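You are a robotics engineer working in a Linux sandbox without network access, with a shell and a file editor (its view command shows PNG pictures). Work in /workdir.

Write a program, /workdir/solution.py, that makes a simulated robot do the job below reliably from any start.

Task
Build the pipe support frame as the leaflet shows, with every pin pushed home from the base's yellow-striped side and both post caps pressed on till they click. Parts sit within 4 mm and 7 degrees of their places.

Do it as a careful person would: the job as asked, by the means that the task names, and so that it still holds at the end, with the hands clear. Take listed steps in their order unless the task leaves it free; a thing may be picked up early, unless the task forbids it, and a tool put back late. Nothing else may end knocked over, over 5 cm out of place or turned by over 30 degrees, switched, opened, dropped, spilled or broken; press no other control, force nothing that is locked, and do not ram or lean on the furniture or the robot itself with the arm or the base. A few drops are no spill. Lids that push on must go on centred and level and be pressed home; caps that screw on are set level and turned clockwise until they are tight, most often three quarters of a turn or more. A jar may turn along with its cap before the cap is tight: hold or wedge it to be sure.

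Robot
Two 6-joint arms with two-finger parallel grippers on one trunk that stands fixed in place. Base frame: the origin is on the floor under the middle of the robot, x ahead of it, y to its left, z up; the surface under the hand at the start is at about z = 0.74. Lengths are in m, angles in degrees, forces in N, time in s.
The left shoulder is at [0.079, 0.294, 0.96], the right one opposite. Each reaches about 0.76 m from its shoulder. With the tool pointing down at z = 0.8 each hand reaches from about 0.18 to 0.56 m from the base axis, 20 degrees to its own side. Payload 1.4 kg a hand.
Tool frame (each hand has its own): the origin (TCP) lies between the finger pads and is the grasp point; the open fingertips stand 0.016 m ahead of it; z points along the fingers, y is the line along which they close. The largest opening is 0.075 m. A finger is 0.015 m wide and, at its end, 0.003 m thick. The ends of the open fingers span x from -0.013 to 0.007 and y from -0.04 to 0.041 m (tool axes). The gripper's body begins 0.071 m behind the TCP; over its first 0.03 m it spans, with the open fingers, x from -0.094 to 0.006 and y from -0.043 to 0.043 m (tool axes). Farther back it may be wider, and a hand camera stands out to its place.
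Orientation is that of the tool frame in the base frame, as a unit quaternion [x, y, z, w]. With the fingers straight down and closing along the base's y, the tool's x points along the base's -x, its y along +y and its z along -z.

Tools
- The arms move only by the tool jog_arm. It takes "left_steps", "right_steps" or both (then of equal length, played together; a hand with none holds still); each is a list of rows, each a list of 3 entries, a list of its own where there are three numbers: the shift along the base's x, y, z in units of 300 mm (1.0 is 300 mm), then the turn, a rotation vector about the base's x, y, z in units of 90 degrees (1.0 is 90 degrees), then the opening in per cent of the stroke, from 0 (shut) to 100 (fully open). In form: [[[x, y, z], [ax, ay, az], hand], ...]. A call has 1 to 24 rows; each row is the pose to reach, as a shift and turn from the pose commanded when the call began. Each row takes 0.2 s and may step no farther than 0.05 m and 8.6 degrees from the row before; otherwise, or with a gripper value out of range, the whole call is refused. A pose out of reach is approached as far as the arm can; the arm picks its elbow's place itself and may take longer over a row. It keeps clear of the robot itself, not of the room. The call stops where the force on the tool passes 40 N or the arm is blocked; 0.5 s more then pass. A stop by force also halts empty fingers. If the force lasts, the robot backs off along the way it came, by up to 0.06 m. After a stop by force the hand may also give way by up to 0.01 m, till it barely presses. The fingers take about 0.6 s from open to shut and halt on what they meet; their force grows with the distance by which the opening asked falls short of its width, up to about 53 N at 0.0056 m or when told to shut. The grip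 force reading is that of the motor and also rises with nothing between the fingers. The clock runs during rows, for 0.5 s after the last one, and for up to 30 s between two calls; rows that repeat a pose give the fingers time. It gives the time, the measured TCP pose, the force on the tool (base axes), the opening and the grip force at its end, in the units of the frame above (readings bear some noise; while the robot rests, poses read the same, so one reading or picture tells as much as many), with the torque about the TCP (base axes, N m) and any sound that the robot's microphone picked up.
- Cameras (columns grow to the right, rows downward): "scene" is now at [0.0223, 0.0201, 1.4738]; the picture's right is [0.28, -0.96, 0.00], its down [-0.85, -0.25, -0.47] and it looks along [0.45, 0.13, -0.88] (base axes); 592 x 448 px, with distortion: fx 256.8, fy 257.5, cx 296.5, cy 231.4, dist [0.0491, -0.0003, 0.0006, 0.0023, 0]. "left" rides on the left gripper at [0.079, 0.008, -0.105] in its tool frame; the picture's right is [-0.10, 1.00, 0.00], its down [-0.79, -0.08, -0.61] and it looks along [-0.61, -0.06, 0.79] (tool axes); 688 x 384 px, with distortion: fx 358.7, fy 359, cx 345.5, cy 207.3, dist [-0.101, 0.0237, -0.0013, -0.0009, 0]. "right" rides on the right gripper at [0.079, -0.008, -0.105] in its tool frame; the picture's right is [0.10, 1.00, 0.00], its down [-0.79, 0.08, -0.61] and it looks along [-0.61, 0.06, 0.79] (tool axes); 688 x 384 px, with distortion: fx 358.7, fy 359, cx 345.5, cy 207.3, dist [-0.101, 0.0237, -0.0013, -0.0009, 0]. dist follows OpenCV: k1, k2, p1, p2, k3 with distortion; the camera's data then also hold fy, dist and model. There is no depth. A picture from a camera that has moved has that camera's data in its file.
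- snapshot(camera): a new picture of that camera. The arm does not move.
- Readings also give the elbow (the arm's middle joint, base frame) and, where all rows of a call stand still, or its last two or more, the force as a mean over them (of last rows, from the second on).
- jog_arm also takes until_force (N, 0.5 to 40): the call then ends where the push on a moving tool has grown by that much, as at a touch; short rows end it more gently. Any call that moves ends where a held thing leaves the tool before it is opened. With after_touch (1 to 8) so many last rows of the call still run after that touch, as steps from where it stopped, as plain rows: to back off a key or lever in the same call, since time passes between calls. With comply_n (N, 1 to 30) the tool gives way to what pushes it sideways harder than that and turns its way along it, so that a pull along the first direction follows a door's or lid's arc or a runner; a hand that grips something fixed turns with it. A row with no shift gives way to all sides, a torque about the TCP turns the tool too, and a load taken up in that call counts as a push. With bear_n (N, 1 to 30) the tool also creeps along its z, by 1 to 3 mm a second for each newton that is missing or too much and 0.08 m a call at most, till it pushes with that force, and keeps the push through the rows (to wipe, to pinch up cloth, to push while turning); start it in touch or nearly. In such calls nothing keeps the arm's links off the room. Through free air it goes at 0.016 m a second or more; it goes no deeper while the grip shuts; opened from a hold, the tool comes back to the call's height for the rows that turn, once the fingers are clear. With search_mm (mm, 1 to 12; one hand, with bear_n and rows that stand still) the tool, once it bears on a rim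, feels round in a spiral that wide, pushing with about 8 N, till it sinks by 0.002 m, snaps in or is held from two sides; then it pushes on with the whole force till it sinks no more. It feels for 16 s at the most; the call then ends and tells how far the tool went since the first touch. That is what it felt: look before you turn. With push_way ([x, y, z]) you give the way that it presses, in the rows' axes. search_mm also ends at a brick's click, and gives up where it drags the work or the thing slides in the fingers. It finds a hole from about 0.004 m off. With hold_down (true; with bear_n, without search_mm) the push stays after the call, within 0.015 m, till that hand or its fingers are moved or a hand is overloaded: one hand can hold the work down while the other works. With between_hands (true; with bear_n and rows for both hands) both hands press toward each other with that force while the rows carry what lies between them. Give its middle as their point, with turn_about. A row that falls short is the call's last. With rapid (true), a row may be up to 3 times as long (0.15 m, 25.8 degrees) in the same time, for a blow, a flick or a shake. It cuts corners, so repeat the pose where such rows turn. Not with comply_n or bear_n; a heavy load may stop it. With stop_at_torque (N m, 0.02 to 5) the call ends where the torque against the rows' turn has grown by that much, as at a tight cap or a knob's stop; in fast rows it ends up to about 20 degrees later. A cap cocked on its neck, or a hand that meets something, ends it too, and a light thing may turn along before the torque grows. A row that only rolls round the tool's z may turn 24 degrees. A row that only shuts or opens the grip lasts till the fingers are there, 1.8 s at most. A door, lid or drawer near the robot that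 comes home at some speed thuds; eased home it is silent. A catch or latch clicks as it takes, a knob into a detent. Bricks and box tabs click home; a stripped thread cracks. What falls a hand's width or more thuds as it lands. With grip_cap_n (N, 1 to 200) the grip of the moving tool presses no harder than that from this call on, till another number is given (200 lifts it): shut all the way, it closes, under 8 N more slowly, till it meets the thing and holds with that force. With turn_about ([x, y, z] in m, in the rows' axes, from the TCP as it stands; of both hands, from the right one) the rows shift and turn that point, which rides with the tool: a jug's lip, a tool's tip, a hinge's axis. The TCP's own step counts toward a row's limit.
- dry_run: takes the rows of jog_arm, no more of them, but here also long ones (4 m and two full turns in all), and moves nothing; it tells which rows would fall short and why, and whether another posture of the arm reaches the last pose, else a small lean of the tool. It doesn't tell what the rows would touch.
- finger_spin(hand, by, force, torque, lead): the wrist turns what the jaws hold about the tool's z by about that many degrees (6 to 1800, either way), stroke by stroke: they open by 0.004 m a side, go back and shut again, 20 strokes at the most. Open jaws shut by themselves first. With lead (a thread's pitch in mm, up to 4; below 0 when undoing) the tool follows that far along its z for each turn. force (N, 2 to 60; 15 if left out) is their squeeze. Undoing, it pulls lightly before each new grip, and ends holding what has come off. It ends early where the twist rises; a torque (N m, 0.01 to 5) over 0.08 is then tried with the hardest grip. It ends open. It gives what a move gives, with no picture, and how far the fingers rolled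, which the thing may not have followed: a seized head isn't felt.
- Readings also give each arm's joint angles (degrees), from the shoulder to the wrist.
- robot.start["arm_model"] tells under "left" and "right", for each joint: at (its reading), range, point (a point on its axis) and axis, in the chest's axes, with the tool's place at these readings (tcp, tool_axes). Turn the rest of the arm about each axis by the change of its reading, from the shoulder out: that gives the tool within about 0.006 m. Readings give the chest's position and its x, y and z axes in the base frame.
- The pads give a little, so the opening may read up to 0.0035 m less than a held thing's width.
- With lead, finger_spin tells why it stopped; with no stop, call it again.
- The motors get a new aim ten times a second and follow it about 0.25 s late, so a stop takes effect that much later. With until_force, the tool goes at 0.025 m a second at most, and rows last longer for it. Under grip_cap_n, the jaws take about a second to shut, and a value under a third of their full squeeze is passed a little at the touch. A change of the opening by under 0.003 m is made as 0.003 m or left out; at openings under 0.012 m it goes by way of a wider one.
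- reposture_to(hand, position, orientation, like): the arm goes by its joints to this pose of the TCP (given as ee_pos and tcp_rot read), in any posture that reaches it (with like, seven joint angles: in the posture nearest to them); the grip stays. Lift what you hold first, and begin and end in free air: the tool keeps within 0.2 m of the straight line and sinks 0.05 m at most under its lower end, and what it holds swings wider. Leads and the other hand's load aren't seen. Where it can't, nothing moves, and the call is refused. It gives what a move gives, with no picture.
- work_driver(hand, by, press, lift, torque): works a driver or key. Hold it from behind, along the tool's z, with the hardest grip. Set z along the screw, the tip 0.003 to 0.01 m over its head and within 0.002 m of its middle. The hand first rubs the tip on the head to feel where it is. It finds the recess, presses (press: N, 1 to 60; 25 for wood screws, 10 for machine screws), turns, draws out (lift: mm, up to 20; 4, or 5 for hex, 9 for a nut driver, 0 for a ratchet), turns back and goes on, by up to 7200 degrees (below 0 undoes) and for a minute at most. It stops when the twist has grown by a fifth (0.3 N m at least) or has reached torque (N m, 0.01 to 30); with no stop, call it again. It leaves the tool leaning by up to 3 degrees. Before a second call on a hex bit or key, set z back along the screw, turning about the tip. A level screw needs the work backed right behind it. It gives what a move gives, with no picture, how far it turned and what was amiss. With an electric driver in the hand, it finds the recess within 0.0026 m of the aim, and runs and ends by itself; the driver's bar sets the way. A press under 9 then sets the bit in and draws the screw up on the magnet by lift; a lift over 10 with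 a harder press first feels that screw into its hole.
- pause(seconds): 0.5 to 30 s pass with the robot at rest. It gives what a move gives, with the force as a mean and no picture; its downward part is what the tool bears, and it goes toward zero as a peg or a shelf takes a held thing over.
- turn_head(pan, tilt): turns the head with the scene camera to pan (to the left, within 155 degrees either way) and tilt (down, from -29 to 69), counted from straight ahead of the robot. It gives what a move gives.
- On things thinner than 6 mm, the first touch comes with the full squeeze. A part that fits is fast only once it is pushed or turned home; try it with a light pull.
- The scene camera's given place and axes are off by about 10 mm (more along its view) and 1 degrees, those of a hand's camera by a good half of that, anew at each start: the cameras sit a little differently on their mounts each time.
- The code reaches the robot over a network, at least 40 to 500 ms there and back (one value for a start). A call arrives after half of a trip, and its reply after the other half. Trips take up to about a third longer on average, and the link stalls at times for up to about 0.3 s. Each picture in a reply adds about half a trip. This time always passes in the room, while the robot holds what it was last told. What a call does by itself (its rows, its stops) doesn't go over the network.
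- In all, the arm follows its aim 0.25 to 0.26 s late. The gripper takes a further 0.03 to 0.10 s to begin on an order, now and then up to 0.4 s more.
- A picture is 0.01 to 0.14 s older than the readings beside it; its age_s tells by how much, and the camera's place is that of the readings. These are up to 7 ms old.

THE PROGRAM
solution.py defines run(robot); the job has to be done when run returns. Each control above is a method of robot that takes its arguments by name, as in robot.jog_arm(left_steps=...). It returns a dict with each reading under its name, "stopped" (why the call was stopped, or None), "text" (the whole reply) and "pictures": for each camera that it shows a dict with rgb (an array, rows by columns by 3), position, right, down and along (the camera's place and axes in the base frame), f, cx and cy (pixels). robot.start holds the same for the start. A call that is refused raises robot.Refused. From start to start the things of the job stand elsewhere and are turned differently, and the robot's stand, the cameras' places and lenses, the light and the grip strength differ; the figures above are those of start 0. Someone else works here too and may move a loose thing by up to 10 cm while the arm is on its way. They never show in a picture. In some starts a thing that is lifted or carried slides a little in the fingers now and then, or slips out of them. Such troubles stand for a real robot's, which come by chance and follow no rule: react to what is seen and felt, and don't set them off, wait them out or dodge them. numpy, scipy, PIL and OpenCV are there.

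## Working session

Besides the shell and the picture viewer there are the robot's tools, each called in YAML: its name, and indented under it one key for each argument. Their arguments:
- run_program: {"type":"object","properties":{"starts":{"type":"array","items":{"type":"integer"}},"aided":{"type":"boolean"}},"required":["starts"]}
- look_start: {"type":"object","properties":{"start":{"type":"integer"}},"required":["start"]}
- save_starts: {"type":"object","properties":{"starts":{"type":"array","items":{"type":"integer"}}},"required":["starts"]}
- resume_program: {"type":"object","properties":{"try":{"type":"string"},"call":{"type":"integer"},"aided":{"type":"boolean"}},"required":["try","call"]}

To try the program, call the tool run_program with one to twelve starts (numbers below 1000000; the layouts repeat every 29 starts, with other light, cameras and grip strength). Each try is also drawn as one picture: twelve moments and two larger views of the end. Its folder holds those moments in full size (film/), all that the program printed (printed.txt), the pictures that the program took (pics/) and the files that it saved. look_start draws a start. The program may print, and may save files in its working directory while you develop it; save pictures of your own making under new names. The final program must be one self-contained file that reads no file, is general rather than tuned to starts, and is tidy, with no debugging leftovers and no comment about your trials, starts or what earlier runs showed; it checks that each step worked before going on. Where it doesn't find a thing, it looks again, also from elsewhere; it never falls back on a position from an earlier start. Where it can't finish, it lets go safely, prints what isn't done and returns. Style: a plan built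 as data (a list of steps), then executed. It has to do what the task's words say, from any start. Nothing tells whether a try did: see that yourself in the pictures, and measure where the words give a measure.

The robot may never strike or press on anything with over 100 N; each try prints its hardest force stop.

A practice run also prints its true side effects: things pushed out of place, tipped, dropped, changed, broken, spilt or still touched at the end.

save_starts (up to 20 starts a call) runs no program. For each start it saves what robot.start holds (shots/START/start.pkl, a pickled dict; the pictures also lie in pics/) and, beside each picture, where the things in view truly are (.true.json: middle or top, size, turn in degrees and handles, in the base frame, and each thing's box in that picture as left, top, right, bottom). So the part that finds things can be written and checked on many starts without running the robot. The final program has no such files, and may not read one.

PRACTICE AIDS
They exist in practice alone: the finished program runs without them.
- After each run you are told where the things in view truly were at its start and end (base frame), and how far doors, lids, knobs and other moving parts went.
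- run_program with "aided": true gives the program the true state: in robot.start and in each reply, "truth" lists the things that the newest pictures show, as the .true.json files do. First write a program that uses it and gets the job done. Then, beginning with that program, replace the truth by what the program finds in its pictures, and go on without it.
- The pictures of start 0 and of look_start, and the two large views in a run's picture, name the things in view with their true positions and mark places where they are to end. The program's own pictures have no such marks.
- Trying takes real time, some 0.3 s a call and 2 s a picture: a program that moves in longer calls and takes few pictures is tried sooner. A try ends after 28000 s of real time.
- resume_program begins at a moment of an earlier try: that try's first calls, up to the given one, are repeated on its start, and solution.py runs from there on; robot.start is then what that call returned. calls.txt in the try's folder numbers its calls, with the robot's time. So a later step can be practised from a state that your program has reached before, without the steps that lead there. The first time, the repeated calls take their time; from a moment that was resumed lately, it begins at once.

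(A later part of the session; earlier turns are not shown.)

run_program:
  starts: [444,445,446,447,448,449,450,451,452,453,454,455]

```text
start 444: the program ran to its end; ended at 1591 s after 1181 calls; force stops 0; side effects: none; picture: runs/057_start444/film.png
truly, at the start (base frame, m): frame base middle [0.349, 0.084, 0.768], turned -15.0 degrees; frame post middle [0.432, 0.416, 0.835], turned -177.0 degrees; frame pin middle [0.338, 0.382, 0.763], turned -90.0 degrees; frame pin middle [0.338, 0.33, 0.763], turned -90.0 degrees; frame pin middle [0.338, 0.278, 0.763], turned -90.0 degrees; frame crossbar middle [0.234, 0.312, 0.755], turned -90.0 degrees; pipe cradle middle [0.493, 0.427, 0.755], turned -114.0 degrees; frame post middle [0.643, -0.369, 0.835], turned 165.0 degrees; frame pin middle [0.338, -0.218, 0.763], turned -90.0 degrees; frame pin middle [0.338, -0.27, 0.763], turned -90.0 degrees; frame pin middle [0.338, -0.322, 0.763], turned -90.0 degrees; frame crossbar middle [0.212, -0.255, 0.755], turned -84.0 degrees; pipe cradle middle [0.451, -0.297, 0.755], turned 18.0 degrees; post cap middle [0.541, 0.246, 0.751], turned 113.0 degrees; post cap middle [0.31, -0.065, 0.751], turned -167.0 degrees; leaflet middle [0.643, -0.011, 0.873], turned -87.0 degrees
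truly, at the end (base frame, m): frame base middle [0.45, 0.075, 0.768], turned -89.0 degrees; frame post middle [0.448, 0.175, 0.847], turned 91.0 degrees; frame pin middle [0.44, 0.175, 0.886], turned -89.0 degrees; frame pin middle [0.441, 0.174, 0.816], turned -89.0 degrees; frame pin middle [0.444, -0.024, 0.886], turned -89.0 degrees; frame crossbar middle [0.45, 0.076, 0.836], turned -89.0 degrees; pipe cradle middle [0.45, 0.075, 0.854], turned -89.0 degrees; frame post middle [0.451, -0.024, 0.847], turned -179.0 degrees; frame pin middle [0.439, -0.025, 0.782], turned -81.0 degrees; frame pin middle [0.444, -0.024, 0.816], turned -88.0 degrees; frame pin middle [0.435, 0.175, 0.782], turned -82.0 degrees; frame crossbar middle [0.45, 0.075, 0.906], turned 91.0 degrees; pipe cradle middle [0.45, 0.076, 0.924], turned 91.0 degrees; post cap middle [0.451, -0.024, 0.945], turned -179.0 degrees; post cap middle [0.448, 0.175, 0.945], turned -89.0 degrees; lock bolt middle [0.262, 0.594, 0.772], turned -90.0 degrees
[1181] The frame is built.
cpu 133 calls 1181

start 445: the program ran to its end; ended at 1409 s after 1031 calls; force stops 0; side effects: none; picture: runs/057_start445/film.png
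truly, at the start (base frame, m): frame base middle [0.389, -0.067, 0.768], turned 31.0 degrees; frame post middle [0.634, 0.18, 0.799], turned -11.0 degrees; frame pin middle [0.388, 0.282, 0.763], turned -90.0 degrees; frame pin middle [0.388, 0.23, 0.763], turned -90.0 degrees; frame pin middle [0.388, 0.178, 0.763], turned -90.0 degrees; frame crossbar middle [0.277, 0.231, 0.755], turned -94.0 degrees; pipe cradle middle [0.586, 0.326, 0.755], turned 13.0 degrees; frame post middle [0.363, -0.248, 0.835], turned -86.0 degrees; frame pin middle [0.388, -0.318, 0.763], turned -90.0 degrees; frame pin middle [0.388, -0.37, 0.763], turned -90.0 degrees; frame pin middle [0.388, -0.422, 0.763], turned -90.0 degrees; frame crossbar middle [0.238, -0.377, 0.755], turned -87.0 degrees; pipe cradle middle [0.352, -0.482, 0.755], turned -135.0 degrees; post cap middle [0.588, 0.42, 0.751], turned -31.0 degrees; post cap middle [0.625, -0.465, 0.751], turned -134.0 degrees; lock bolt middle [0.312, 0.494, 0.772], turned -90.0 degrees
truly, at the end (base frame, m): frame base middle [0.45, -0.092, 0.768], turned -81.0 degrees; frame post middle [0.466, -0.19, 0.847], turned 10.0 degrees; frame pin middle [0.426, 0.006, 0.886], turned -79.0 degrees; frame pin middle [0.458, -0.192, 0.816], turned -79.0 degrees; frame pin middle [0.459, -0.192, 0.886], turned -80.0 degrees; frame crossbar middle [0.45, -0.091, 0.906], turned -81.0 degrees; pipe cradle middle [0.451, -0.091, 0.924], turned -80.0 degrees; frame post middle [0.434, 0.007, 0.847], turned 99.0 degrees; frame pin middle [0.422, 0.005, 0.782], turned -73.0 degrees; frame pin middle [0.427, 0.006, 0.816], turned -80.0 degrees; frame pin middle [0.454, -0.192, 0.782], turned -80.0 degrees; frame crossbar middle [0.451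, -0.092, 0.836], turned 99.0 degrees; pipe cradle middle [0.451, -0.092, 0.854], turned -81.0 degrees; post cap middle [0.466, -0.19, 0.945], turned -80.0 degrees; post cap middle [0.434, 0.007, 0.945], turned -81.0 degrees; lock bolt middle [0.312, 0.494, 0.772], turned -90.0 degrees
[108] set the base: the left hand can't reach
[1031] The frame is built.
cpu 121 calls 1031

start 446: the program ran to its end; ended at 1531 s after 1047 calls; force stops 0; side effects: none; picture: runs/057_start446/film.png
truly, at the start (base frame, m): frame base middle [0.514, 0.089, 0.768], turned 88.0 degrees; frame post middle [0.65, 0.326, 0.835], turned 115.0 degrees; frame pin middle [0.388, 0.382, 0.763], turned -90.0 degrees; frame pin middle [0.388, 0.33, 0.763], turned -90.0 degrees; frame pin middle [0.388, 0.278, 0.763], turned -90.0 degrees; frame crossbar middle [0.288, 0.311, 0.755], turned -91.0 degrees; pipe cradle middle [0.526, 0.358, 0.755], turned 103.0 degrees; frame post middle [0.489, -0.094, 0.835], turned 81.0 degrees; frame pin middle [0.388, -0.218, 0.763], turned -90.0 degrees; frame pin middle [0.388, -0.27, 0.763], turned -90.0 degrees; frame pin middle [0.388, -0.322, 0.763], turned -90.0 degrees; frame crossbar middle [0.286, -0.176, 0.755], turned -100.0 degrees; pipe cradle middle [0.676, -0.333, 0.755], turned 97.0 degrees; post cap middle [0.315, 0.489, 0.751], turned 106.0 degrees; post cap middle [0.427, -0.126, 0.751], turned 171.0 degrees; leaflet middle [0.709, -0.001, 0.873], turned -89.0 degrees
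truly, at the end (base frame, m): frame base middle [0.446, 0.053, 0.768], turned -99.0 degrees; frame post middle [0.462, 0.151, 0.847], turned 81.0 degrees; frame pin middle [0.454, 0.153, 0.816], turned -99.0 degrees; frame pin middle [0.417, -0.045, 0.782], turned -101.0 degrees; frame pin middle [0.449, 0.153, 0.781], turned -101.0 degrees; frame crossbar middle [0.446, 0.053, 0.836], turned -99.0 degrees; pipe cradle middle [0.446, 0.052, 0.854], turned 80.0 degrees; frame post middle [0.429, -0.046, 0.847], turned 81.0 degrees; frame pin middle [0.422, -0.045, 0.816], turned -99.0 degrees; frame pin middle [0.454, 0.153, 0.886], turned -100.0 degrees; frame pin middle [0.421, -0.045, 0.886], turned -99.0 degrees; frame crossbar middle [0.446, 0.052, 0.906], turned -99.0 degrees; pipe cradle middle [0.447, 0.051, 0.924], turned -100.0 degrees; post cap middle [0.462, 0.151, 0.945], turned -99.0 degrees; post cap middle [0.429, -0.046, 0.945], turned 171.0 degrees; lock bolt middle [0.312, 0.594, 0.772], turned -90.0 degrees
[519] lower crossbar: stopped in row 3 (left hand): the held thing left the 
[1047] The frame is built.
cpu 127 calls 1047

start 447: the program ran to its end; ended at 1613 s after 1045 calls; force stops 0; side effects: none; picture: runs/057_start447/film.png
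truly, at the start (base frame, m): frame base middle [0.395, -0.001, 0.768], turned 102.0 degrees; frame post middle [0.431, 0.385, 0.835], turned -130.0 degrees; frame pin middle [0.338, 0.332, 0.763], turned -90.0 degrees; frame pin middle [0.338, 0.28, 0.763], turned -90.0 degrees; frame pin middle [0.338, 0.228, 0.763], turned -90.0 degrees; frame crossbar middle [0.241, 0.226, 0.755], turned -80.0 degrees; pipe cradle middle [0.52, 0.295, 0.755], turned 40.0 degrees; frame post middle [0.517, -0.005, 0.835], turned 98.0 degrees; frame pin middle [0.338, -0.268, 0.763], turned -90.0 degrees; frame pin middle [0.338, -0.32, 0.763], turned -90.0 degrees; frame pin middle [0.338, -0.372, 0.763], turned -90.0 degrees; frame crossbar middle [0.217, -0.324, 0.755], turned -86.0 degrees; pipe cradle middle [0.622, -0.215, 0.755], turned -18.0 degrees; post cap middle [0.517, 0.166, 0.751], turned 61.0 degrees; post cap middle [0.586, -0.356, 0.751], turned -52.0 degrees; leaflet middle [0.684, 0.049, 0.873], turned -95.0 degrees
truly, at the end (base frame, m): frame base middle [0.449, -0.058, 0.768], turned -82.0 degrees; frame post middle [0.462, -0.157, 0.847], turned 98.0 degrees; frame pin middle [0.429, 0.041, 0.886], turned -83.0 degrees; frame pin middle [0.428, 0.041, 0.816], turned -81.0 degrees; frame pin middle [0.423, 0.04, 0.782], turned -89.0 degrees; frame crossbar middle [0.449, -0.057, 0.906], turned -83.0 degrees; pipe cradle middle [0.449, -0.058, 0.924], turned -83.0 degrees; frame post middle [0.436, 0.041, 0.847], turned -172.0 degrees; frame pin middle [0.449, -0.159, 0.781], turned -75.0 degrees; frame pin middle [0.455, -0.157, 0.816], turned -83.0 degrees; frame pin middle [0.455, -0.158, 0.886], turned -81.0 degrees; frame crossbar middle [0.449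, -0.058, 0.836], turned -82.0 degrees; pipe cradle middle [0.45, -0.058, 0.854], turned -82.0 degrees; post cap middle [0.436, 0.041, 0.945], turned 98.0 degrees; post cap middle [0.462, -0.157, 0.945], turned 7.0 degrees; lock bolt middle [0.262, 0.544, 0.772], turned -90.0 degrees
[1045] The frame is built.
cpu 113 calls 1045

start 448: the program ran to its end; ended at 1166 s after 910 calls; force stops 0; side effects: none; picture: runs/057_start448/film.png
truly, at the start (base frame, m): frame base middle [0.44, 0.103, 0.768], turned -94.0 degrees; frame post middle [0.55, 0.198, 0.835], turned -130.0 degrees; frame pin middle [0.388, 0.432, 0.763], turned -90.0 degrees; frame pin middle [0.388, 0.38, 0.763], turned -90.0 degrees; frame pin middle [0.388, 0.328, 0.763], turned -90.0 degrees; frame crossbar middle [0.281, 0.329, 0.755], turned -85.0 degrees; pipe cradle middle [0.595, 0.472, 0.755], turned 144.0 degrees; frame post middle [0.545, -0.301, 0.835], turned -105.0 degrees; frame pin middle [0.388, -0.168, 0.763], turned -90.0 degrees; frame pin middle [0.388, -0.22, 0.763], turned -90.0 degrees; frame pin middle [0.388, -0.272, 0.763], turned -90.0 degrees; frame crossbar middle [0.27, -0.235, 0.755], turned -96.0 degrees; pipe cradle middle [0.634, -0.29, 0.755], turned 135.0 degrees; post cap middle [0.352, 0.554, 0.751], turned 169.0 degrees; post cap middle [0.529, -0.075, 0.751], turned -96.0 degrees; leaflet middle [0.713, 0.198, 0.873], turned -87.0 degrees
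truly, at the end (base frame, m): frame base middle [0.44, 0.103, 0.768], turned -94.0 degrees; frame post middle [0.447, 0.203, 0.847], turned -94.0 degrees; frame pin middle [0.434, 0.204, 0.781], turned -96.0 degrees; frame pin middle [0.424, 0.004, 0.816], turned -94.0 degrees; frame pin middle [0.439, 0.203, 0.816], turned -94.0 degrees; frame crossbar middle [0.44, 0.103, 0.836], turned -94.0 degrees; pipe cradle middle [0.44, 0.103, 0.854], turned 86.0 degrees; frame post middle [0.432, 0.003, 0.847], turned -94.0 degrees; frame pin middle [0.419, 0.004, 0.782], turned -96.0 degrees; frame pin middle [0.44, 0.203, 0.886], turned -95.0 degrees; frame pin middle [0.425, 0.004, 0.886], turned -94.0 degrees; frame crossbar middle [0.44, 0.103, 0.906], turned -94.0 degrees; pipe cradle middle [0.44, 0.104, 0.924], turned -95.0 degrees; post cap middle [0.447, 0.203, 0.945], turned -94.0 degrees; post cap middle [0.432, 0.003, 0.945], turned -94.0 degrees; lock bolt middle [0.312, 0.644, 0.772], turned -90.0 degrees
[910] The frame is built.
cpu 100 calls 910

start 449: the program ran to its end; ended at 1501 s after 1087 calls; force stops 0; side effects: none; picture: runs/057_start449/film.png
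truly, at the start (base frame, m): frame base middle [0.573, -0.053, 0.768], turned -98.0 degrees; frame post middle [0.672, 0.25, 0.835], turned -106.0 degrees; frame pin middle [0.488, 0.282, 0.763], turned -90.0 degrees; frame pin middle [0.488, 0.23, 0.763], turned -90.0 degrees; frame pin middle [0.488, 0.178, 0.763], turned -90.0 degrees; frame crossbar middle [0.343, 0.107, 0.755], turned -96.0 degrees; pipe cradle middle [0.381, 0.358, 0.755], turned -9.0 degrees; frame post middle [0.405, -0.109, 0.835], turned 67.0 degrees; frame pin middle [0.488, -0.318, 0.763], turned -90.0 degrees; frame pin middle [0.488, -0.37, 0.763], turned -90.0 degrees; frame pin middle [0.488, -0.422, 0.763], turned -90.0 degrees; frame crossbar middle [0.381, -0.378, 0.755], turned -81.0 degrees; pipe cradle middle [0.434, -0.216, 0.755], turned -168.0 degrees; post cap middle [0.574, 0.213, 0.751], turned -150.0 degrees; post cap middle [0.577, -0.241, 0.751], turned 59.0 degrees; lock bolt middle [0.412, 0.494, 0.772], turned -90.0 degrees
truly, at the end (base frame, m): frame base middle [0.448, -0.097, 0.768], turned -83.0 degrees; frame post middle [0.46, -0.196, 0.847], turned -173.0 degrees; frame pin middle [0.429, 0.001, 0.816], turned -83.0 degrees; frame pin middle [0.448, -0.197, 0.782], turned -92.0 degrees; frame pin middle [0.452, -0.197, 0.816], turned -82.0 degrees; frame crossbar middle [0.448, -0.096, 0.906], turned -83.0 degrees; pipe cradle middle [0.449, -0.098, 0.854], turned -83.0 degrees; frame post middle [0.436, 0.002, 0.847], turned 7.0 degrees; frame pin middle [0.424, 0.001, 0.782], turned -81.0 degrees; frame pin middle [0.429, 0.001, 0.886], turned -84.0 degrees; frame pin middle [0.452, -0.197, 0.886], turned -84.0 degrees; frame crossbar middle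 [0.448, -0.097, 0.836], turned 97.0 degrees; pipe cradle middle [0.448, -0.096, 0.924], turned -84.0 degrees; post cap middle [0.436, 0.002, 0.945], turned -83.0 degrees; post cap middle [0.46, -0.196, 0.945], turned 96.0 degrees; lock bolt middle [0.412, 0.494, 0.772], turned -90.0 degrees
[1087] The frame is built.
cpu 132 calls 1087

start 450: the program ran to its end; ended at 1414 s after 982 calls; force stops 0; side effects: none; picture: runs/057_start450/film.png
truly, at the start (base frame, m): frame base middle [0.379, -0.108, 0.768], turned -92.0 degrees; frame post middle [0.379, 0.314, 0.761], turned 61.0 degrees; frame pin middle [0.306, 0.282, 0.758], turned -93.0 degrees; frame pin middle [0.338, 0.23, 0.763], turned -90.0 degrees; frame pin middle [0.338, 0.178, 0.763], turned -90.0 degrees; frame crossbar middle [0.213, 0.248, 0.755], turned -79.0 degrees; pipe cradle middle [0.627, 0.233, 0.755], turned 138.0 degrees; frame post middle [0.632, -0.363, 0.835], turned 179.0 degrees; frame pin middle [0.338, -0.318, 0.763], turned -90.0 degrees; frame pin middle [0.338, -0.37, 0.763], turned -90.0 degrees; frame pin middle [0.338, -0.422, 0.763], turned -90.0 degrees; frame crossbar middle [0.229, -0.254, 0.755], turned -88.0 degrees; pipe cradle middle [0.235, -0.494, 0.755], turned -105.0 degrees; post cap middle [0.587, 0.359, 0.751], turned -99.0 degrees; post cap middle [0.481, -0.48, 0.751], turned 150.0 degrees; leaflet middle [0.672, -0.07, 0.873], turned -89.0 degrees
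truly, at the end (base frame, m): frame base middle [0.44, -0.1, 0.768], turned -81.0 degrees; frame post middle [0.455, -0.199, 0.847], turned 99.0 degrees; frame pin middle [0.448, -0.201, 0.886], turned -81.0 degrees; frame pin middle [0.413, -0.004, 0.782], turned -83.0 degrees; frame pin middle [0.418, -0.003, 0.816], turned -82.0 degrees; frame crossbar middle [0.44, -0.1, 0.906], turned -81.0 degrees; pipe cradle middle [0.442, -0.1, 0.924], turned 99.0 degrees; frame post middle [0.425, -0.002, 0.847], turned -81.0 degrees; frame pin middle [0.443, -0.201, 0.782], turned -80.0 degrees; frame pin middle [0.448, -0.201, 0.816], turned -81.0 degrees; frame pin middle [0.418, -0.003, 0.886], turned -80.0 degrees; frame crossbar middle [0.441, -0.1, 0.836], turned -81.0 degrees; pipe cradle middle [0.442, -0.1, 0.854], turned -81.0 degrees; post cap middle [0.455, -0.199, 0.945], turned 9.0 degrees; post cap middle [0.425, -0.002, 0.945], turned -171.0 degrees; lock bolt middle [0.262, 0.494, 0.772], turned -90.0 degrees
[982] The frame is built.
cpu 121 calls 982

start 451: the program ran to its end; ended at 1514 s after 1113 calls; force stops 0; side effects: none; picture: runs/057_start451/film.png
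truly, at the start (base frame, m): frame base middle [0.458, -0.008, 0.768], turned 88.0 degrees; frame post middle [0.348, 0.063, 0.835], turned -59.0 degrees; frame pin middle [0.388, 0.282, 0.763], turned -90.0 degrees; frame pin middle [0.388, 0.23, 0.763], turned -90.0 degrees; frame pin middle [0.388, 0.178, 0.763], turned -90.0 degrees; frame crossbar middle [0.243, 0.246, 0.755], turned -89.0 degrees; pipe cradle middle [0.632, 0.26, 0.755], turned -107.0 degrees; frame post middle [0.627, -0.356, 0.835], turned -45.0 degrees; frame pin middle [0.388, -0.318, 0.763], turned -90.0 degrees; frame pin middle [0.388, -0.37, 0.763], turned -90.0 degrees; frame pin middle [0.388, -0.422, 0.763], turned -90.0 degrees; frame crossbar middle [0.336, -0.137, 0.755], turned 79.0 degrees; pipe cradle middle [0.586, -0.422, 0.755], turned -66.0 degrees; post cap middle [0.545, 0.332, 0.751], turned 132.0 degrees; post cap middle [0.488, -0.394, 0.751], turned -140.0 degrees; lock bolt middle [0.378, 0.494, 0.772], turned -90.0 degrees
truly, at the end (base frame, m): frame base middle [0.451, -0.093, 0.768], turned -79.0 degrees; frame post middle [0.433, 0.005, 0.847], turned -79.0 degrees; frame pin middle [0.424, 0.004, 0.886], turned -79.0 degrees; frame pin middle [0.463, -0.193, 0.816], turned -80.0 degrees; frame pin middle [0.42, 0.003, 0.782], turned -78.0 degrees; frame crossbar middle [0.452, -0.094, 0.906], turned -79.0 degrees; pipe cradle middle [0.453, -0.094, 0.924], turned -79.0 degrees; frame post middle [0.47, -0.191, 0.847], turned 11.0 degrees; frame pin middle [0.457, -0.193, 0.782], turned -79.0 degrees; frame pin middle [0.425, 0.003, 0.816], turned -79.0 degrees; frame pin middle [0.462, -0.193, 0.886], turned -79.0 degrees; frame crossbar middle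 [0.452, -0.093, 0.836], turned 101.0 degrees; pipe cradle middle [0.452, -0.093, 0.854], turned -79.0 degrees; post cap middle [0.433, 0.005, 0.945], turned 101.0 degrees; post cap middle [0.47, -0.191, 0.945], turned -169.0 degrees; lock bolt middle [0.312, 0.494, 0.772], turned -90.0 degrees
[1113] The frame is built.
cpu 143 calls 1113

start 452: the program ran to its end; ended at 1487 s after 1033 calls; force stops 0; side effects: none; picture: runs/057_start452/film.png
truly, at the start (base frame, m): frame base middle [0.478, 0.084, 0.768], turned -86.0 degrees; frame post middle [0.379, 0.124, 0.835], turned -180.0 degrees; frame pin middle [0.338, 0.432, 0.763], turned -90.0 degrees; frame pin middle [0.338, 0.38, 0.763], turned -90.0 degrees; frame pin middle [0.338, 0.328, 0.763], turned -90.0 degrees; frame crossbar middle [0.214, 0.409, 0.755], turned -91.0 degrees; pipe cradle middle [0.492, 0.436, 0.755], turned 40.0 degrees; frame post middle [0.589, -0.202, 0.835], turned 46.0 degrees; frame pin middle [0.338, -0.168, 0.763], turned -90.0 degrees; frame pin middle [0.338, -0.22, 0.763], turned -90.0 degrees; frame pin middle [0.338, -0.272, 0.763], turned -90.0 degrees; frame crossbar middle [0.232, -0.179, 0.755], turned -84.0 degrees; pipe cradle middle [0.228, -0.344, 0.755], turned 11.0 degrees; post cap middle [0.535, 0.517, 0.751], turned -169.0 degrees; post cap middle [0.267, 0.004, 0.751], turned -116.0 degrees; leaflet middle [0.683, 0.129, 0.873], turned -97.0 degrees
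truly, at the end (base frame, m): frame base middle [0.447, 0.104, 0.768], turned -99.0 degrees; frame post middle [0.462, 0.203, 0.847], turned -99.0 degrees; frame pin middle [0.425, 0.007, 0.886], turned -100.0 degrees; frame pin middle [0.454, 0.204, 0.886], turned -99.0 degrees; frame pin middle [0.453, 0.204, 0.816], turned -97.0 degrees; frame crossbar middle [0.447, 0.104, 0.906], turned -99.0 degrees; pipe cradle middle [0.448, 0.104, 0.854], turned 81.0 degrees; frame post middle [0.432, 0.005, 0.847], turned -9.0 degrees; frame pin middle [0.449, 0.205, 0.781], turned -97.0 degrees; frame pin middle [0.42, 0.007, 0.782], turned -91.0 degrees; frame pin middle [0.425, 0.006, 0.816], turned -98.0 degrees; frame crossbar middle [0.447, 0.104, 0.836], turned 81.0 degrees; pipe cradle middle [0.448, 0.104, 0.924], turned 81.0 degrees; post cap middle [0.432, 0.005, 0.945], turned -9.0 degrees; post cap middle [0.462, 0.203, 0.945], turned -8.0 degrees; lock bolt middle [0.262, 0.644, 0.772], turned -90.0 degrees
[1033] The frame is built.
cpu 137 calls 1033

start 453: the program ran to its end; ended at 1341 s after 927 calls; force stops 0; side effects: none; picture: runs/057_start453/film.png
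truly, at the start (base frame, m): frame base middle [0.57, -0.013, 0.768], turned -92.0 degrees; frame post middle [0.701, 0.305, 0.835], turned 107.0 degrees; frame pin middle [0.438, 0.332, 0.763], turned -90.0 degrees; frame pin middle [0.438, 0.28, 0.763], turned -90.0 degrees; frame pin middle [0.438, 0.228, 0.763], turned -90.0 degrees; frame crossbar middle [0.327, 0.337, 0.755], turned 86.0 degrees; pipe cradle middle [0.415, 0.053, 0.755], turned -148.0 degrees; frame post middle [0.424, -0.146, 0.835], turned 77.0 degrees; frame pin middle [0.438, -0.268, 0.763], turned -90.0 degrees; frame pin middle [0.438, -0.32, 0.763], turned -90.0 degrees; frame pin middle [0.438, -0.372, 0.763], turned -90.0 degrees; frame crossbar middle [0.343, -0.27, 0.755], turned -94.0 degrees; pipe cradle middle [0.626, -0.346, 0.755], turned -81.0 degrees; post cap middle [0.43, 0.425, 0.751], turned -108.0 degrees; post cap middle [0.703, -0.345, 0.751], turned -6.0 degrees
truly, at the end (base frame, m): frame base middle [0.445, -0.048, 0.768], turned -82.0 degrees; frame post middle [0.459, -0.147, 0.847], turned 8.0 degrees; frame pin middle [0.452, -0.148, 0.886], turned -82.0 degrees; frame pin middle [0.452, -0.148, 0.816], turned -82.0 degrees; frame pin middle [0.424, 0.05, 0.886], turned -82.0 degrees; frame crossbar middle [0.445, -0.047, 0.906], turned -82.0 degrees; pipe cradle middle [0.447, -0.048, 0.854], turned 98.0 degrees; frame post middle [0.431, 0.051, 0.847], turned 98.0 degrees; frame pin middle [0.418, 0.049, 0.782], turned -80.0 degrees; frame pin middle [0.447, -0.149, 0.782], turned -81.0 degrees; frame pin middle [0.423, 0.051, 0.816], turned -82.0 degrees; frame crossbar middle [0.445, -0.048, 0.836], turned 98.0 degrees; pipe cradle middle [0.446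, -0.047, 0.924], turned -82.0 degrees; post cap middle [0.431, 0.051, 0.945], turned 99.0 degrees; post cap middle [0.459, -0.147, 0.945], turned 8.0 degrees; lock bolt middle [0.362, 0.544, 0.772], turned -90.0 degrees
[927] The frame is built.
cpu 129 calls 927

start 454: the program ran to its end; ended at 1417 s after 970 calls; force stops 0; side effects: none; picture: runs/057_start454/film.png
truly, at the start (base frame, m): frame base middle [0.438, 0.024, 0.768], turned -89.0 degrees; frame post middle [0.533, 0.143, 0.835], turned -18.0 degrees; frame pin middle [0.388, 0.382, 0.763], turned -90.0 degrees; frame pin middle [0.388, 0.33, 0.763], turned -90.0 degrees; frame pin middle [0.388, 0.278, 0.763], turned -90.0 degrees; frame crossbar middle [0.254, 0.23, 0.755], turned -89.0 degrees; pipe cradle middle [0.324, 0.111, 0.755], turned 180.0 degrees; frame post middle [0.324, -0.104, 0.835], turned 124.0 degrees; frame pin middle [0.388, -0.218, 0.763], turned -90.0 degrees; frame pin middle [0.388, -0.27, 0.763], turned -90.0 degrees; frame pin middle [0.388, -0.322, 0.763], turned -90.0 degrees; frame crossbar middle [0.265, -0.267, 0.755], turned -79.0 degrees; pipe cradle middle [0.475, -0.351, 0.755], turned 77.0 degrees; post cap middle [0.358, 0.209, 0.751], turned -127.0 degrees; post cap middle [0.586, -0.343, 0.751], turned 14.0 degrees; leaflet middle [0.728, 0.141, 0.873], turned -88.0 degrees
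truly, at the end (base frame, m): frame base middle [0.44, 0.059, 0.768], turned -97.0 degrees; frame post middle [0.452, 0.158, 0.847], turned -7.0 degrees; frame pin middle [0.444, 0.158, 0.816], turned -97.0 degrees; frame pin middle [0.415, -0.039, 0.782], turned -99.0 degrees; frame pin middle [0.439, 0.159, 0.782], turned -98.0 degrees; frame crossbar middle [0.44, 0.059, 0.836], turned -97.0 degrees; pipe cradle middle [0.441, 0.059, 0.854], turned -97.0 degrees; frame post middle [0.427, -0.04, 0.847], turned 83.0 degrees; frame pin middle [0.42, -0.04, 0.816], turned -97.0 degrees; frame pin middle [0.42, -0.039, 0.886], turned -99.0 degrees; frame pin middle [0.445, 0.158, 0.886], turned -97.0 degrees; frame crossbar middle [0.44, 0.058, 0.906], turned -97.0 degrees; pipe cradle middle [0.44, 0.059, 0.924], turned 83.0 degrees; post cap middle [0.452, 0.158, 0.945], turned 83.0 degrees; post cap middle [0.427, -0.04, 0.945], turned 83.0 degrees; lock bolt middle [0.312, 0.594, 0.772], turned -90.0 degrees
[970] The frame is built.
cpu 135 calls 970

start 455: the program ran to its end; ended at 1403 s after 988 calls; force stops 0; side effects: none; picture: runs/057_start455/film.png
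truly, at the start (base frame, m): frame base middle [0.371, -0.034, 0.768], turned -100.0 degrees; frame post middle [0.508, 0.334, 0.835], turned -128.0 degrees; frame pin middle [0.338, 0.332, 0.763], turned -90.0 degrees; frame pin middle [0.338, 0.28, 0.763], turned -90.0 degrees; frame pin middle [0.338, 0.228, 0.763], turned -90.0 degrees; frame crossbar middle [0.244, 0.217, 0.755], turned -94.0 degrees; pipe cradle middle [0.429, 0.167, 0.755], turned -123.0 degrees; frame post middle [0.222, -0.142, 0.835], turned 23.0 degrees; frame pin middle [0.338, -0.268, 0.763], turned -90.0 degrees; frame pin middle [0.338, -0.32, 0.763], turned -90.0 degrees; frame pin middle [0.338, -0.372, 0.763], turned -90.0 degrees; frame crossbar middle [0.219, -0.315, 0.755], turned -93.0 degrees; pipe cradle middle [0.514, -0.151, 0.755], turned -62.0 degrees; post cap middle [0.492, 0.079, 0.751], turned 9.0 degrees; post cap middle [0.323, -0.455, 0.751], turned 129.0 degrees; leaflet middle [0.667, 0.004, 0.873], turned -87.0 degrees
truly, at the end (base frame, m): frame base middle [0.447, -0.052, 0.768], turned -82.0 degrees; frame post middle [0.461, -0.151, 0.847], turned 98.0 degrees; frame pin middle [0.426, 0.045, 0.886], turned -82.0 degrees; frame pin middle [0.421, 0.046, 0.782], turned -90.0 degrees; frame pin middle [0.425, 0.046, 0.816], turned -82.0 degrees; frame crossbar middle [0.447, -0.052, 0.906], turned -82.0 degrees; pipe cradle middle [0.448, -0.053, 0.924], turned -81.0 degrees; frame post middle [0.433, 0.047, 0.847], turned 8.0 degrees; frame pin middle [0.448, -0.153, 0.782], turned -74.0 degrees; frame pin middle [0.454, -0.151, 0.816], turned -82.0 degrees; frame pin middle [0.454, -0.152, 0.886], turned -81.0 degrees; frame crossbar middle [0.447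, -0.052, 0.836], turned 98.0 degrees; pipe cradle middle [0.448, -0.053, 0.854], turned 98.0 degrees; post cap middle [0.433, 0.047, 0.945], turned 98.0 degrees; post cap middle [0.461, -0.151, 0.945], turned -172.0 degrees; lock bolt middle [0.262, 0.544, 0.772], turned -90.0 degrees
[988] The frame is built.
cpu 120 calls 988
```

View /workdir/runs/057_start446/film.png

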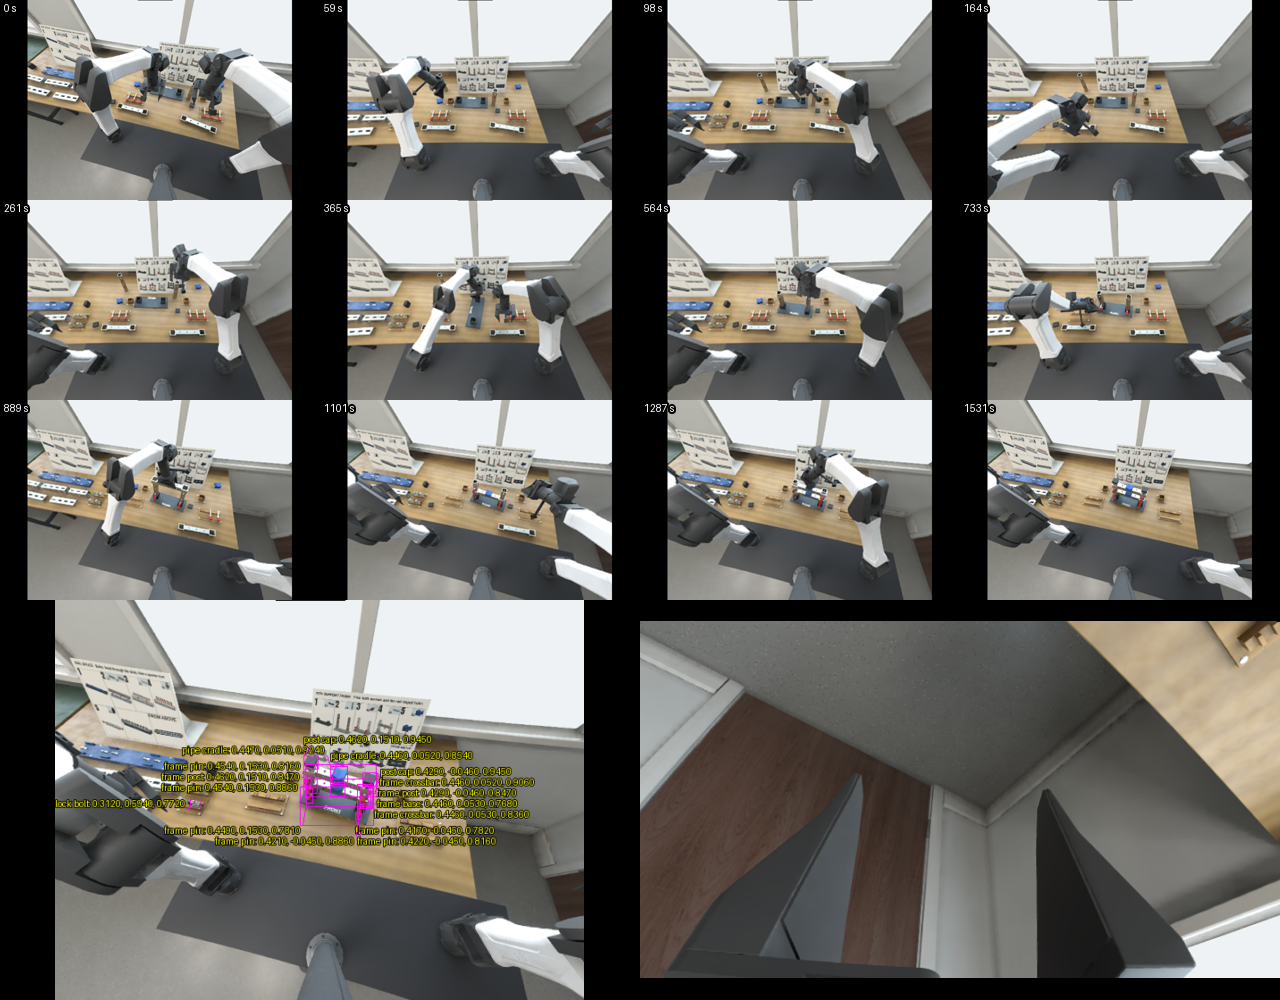

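```bash
cd /workdir && cat /tmp/p.py | head -30; tools/n 057_start445 85 135 | head -50
```

```text
import glob,re,collections
H=collections.defaultdict(list)
for d in sorted(sum((glob.glob(f'runs/{b}_*') for b in ('053',)),[])):
    kind=None;seq=[]
    for l in open(d+'/notes.txt'):
        m=re.search(r'mount ======== (.*)',l)
        if m or 'inspect ->' in l or 'PRINT' in l:
            if len(seq)>1: H[kind].append((d[-3:],seq))
            seq=[]; on=bool(m)
            if m: kind=m.group(1).strip()
        if 'set_down' in l: on=False
        if 'doubts_at_mouth' in l: on=True
        m=re.search(r'probe -> short (\S+)',l)
        if m and kind and on: seq.append(round(float(m.group(1))))
for k in H:
    if 'pin' not in k: print(k,H[k])
print([ (k,len(H[k]),sorted(len(s) for _,s in H[k])[-6:]) for k in H if 'pin' in k])
[87] travel right [0.304, -0.119, 0.827]
[99]   pinch left 39.0
[100]   pinch right 39.0
[101]   felt -> [0.393, -0.061, -344.347]
[102]   felt -> [0.398, -0.063, -351.126]
[103]   felt -> [0.401, -0.069, -353.82]
[104]   felt -> [0.401, -0.074, -354.262]
[105]   felt -> [0.401, -0.076, -353.811]
[108] PRINT set the base up with its striped side to the robot: the left hand can't reach
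[111] travel left [0.16, 0.5, 1.0]
[114] travel right [0.16, -0.5, 1.0]
[119]   ease -> [0.445, -0.1, 0.74] -82 3.7
[119] haul ======== [0.401, -0.076, 0.74] 6 to [0.445, -0.1, 0.74] -82
[120] travel left [0.299, -0.087, 0.827]
[124] travel right [0.501, -0.063, 0.826]
[133]   pinch left 39.0
[134]   pinch right 39.0
```

```bash
cd /workdir; for d in runs/04[0-2]_* runs/04[6-9]_* runs/05[0-3]_*; do rm -rf $d/pics/*[1-9]_* $d/log.pkl $d/film; done 2>/dev/null; df -h . | tail -1
```

```text
/dev/vda        252G   16G   66G  19% /
```

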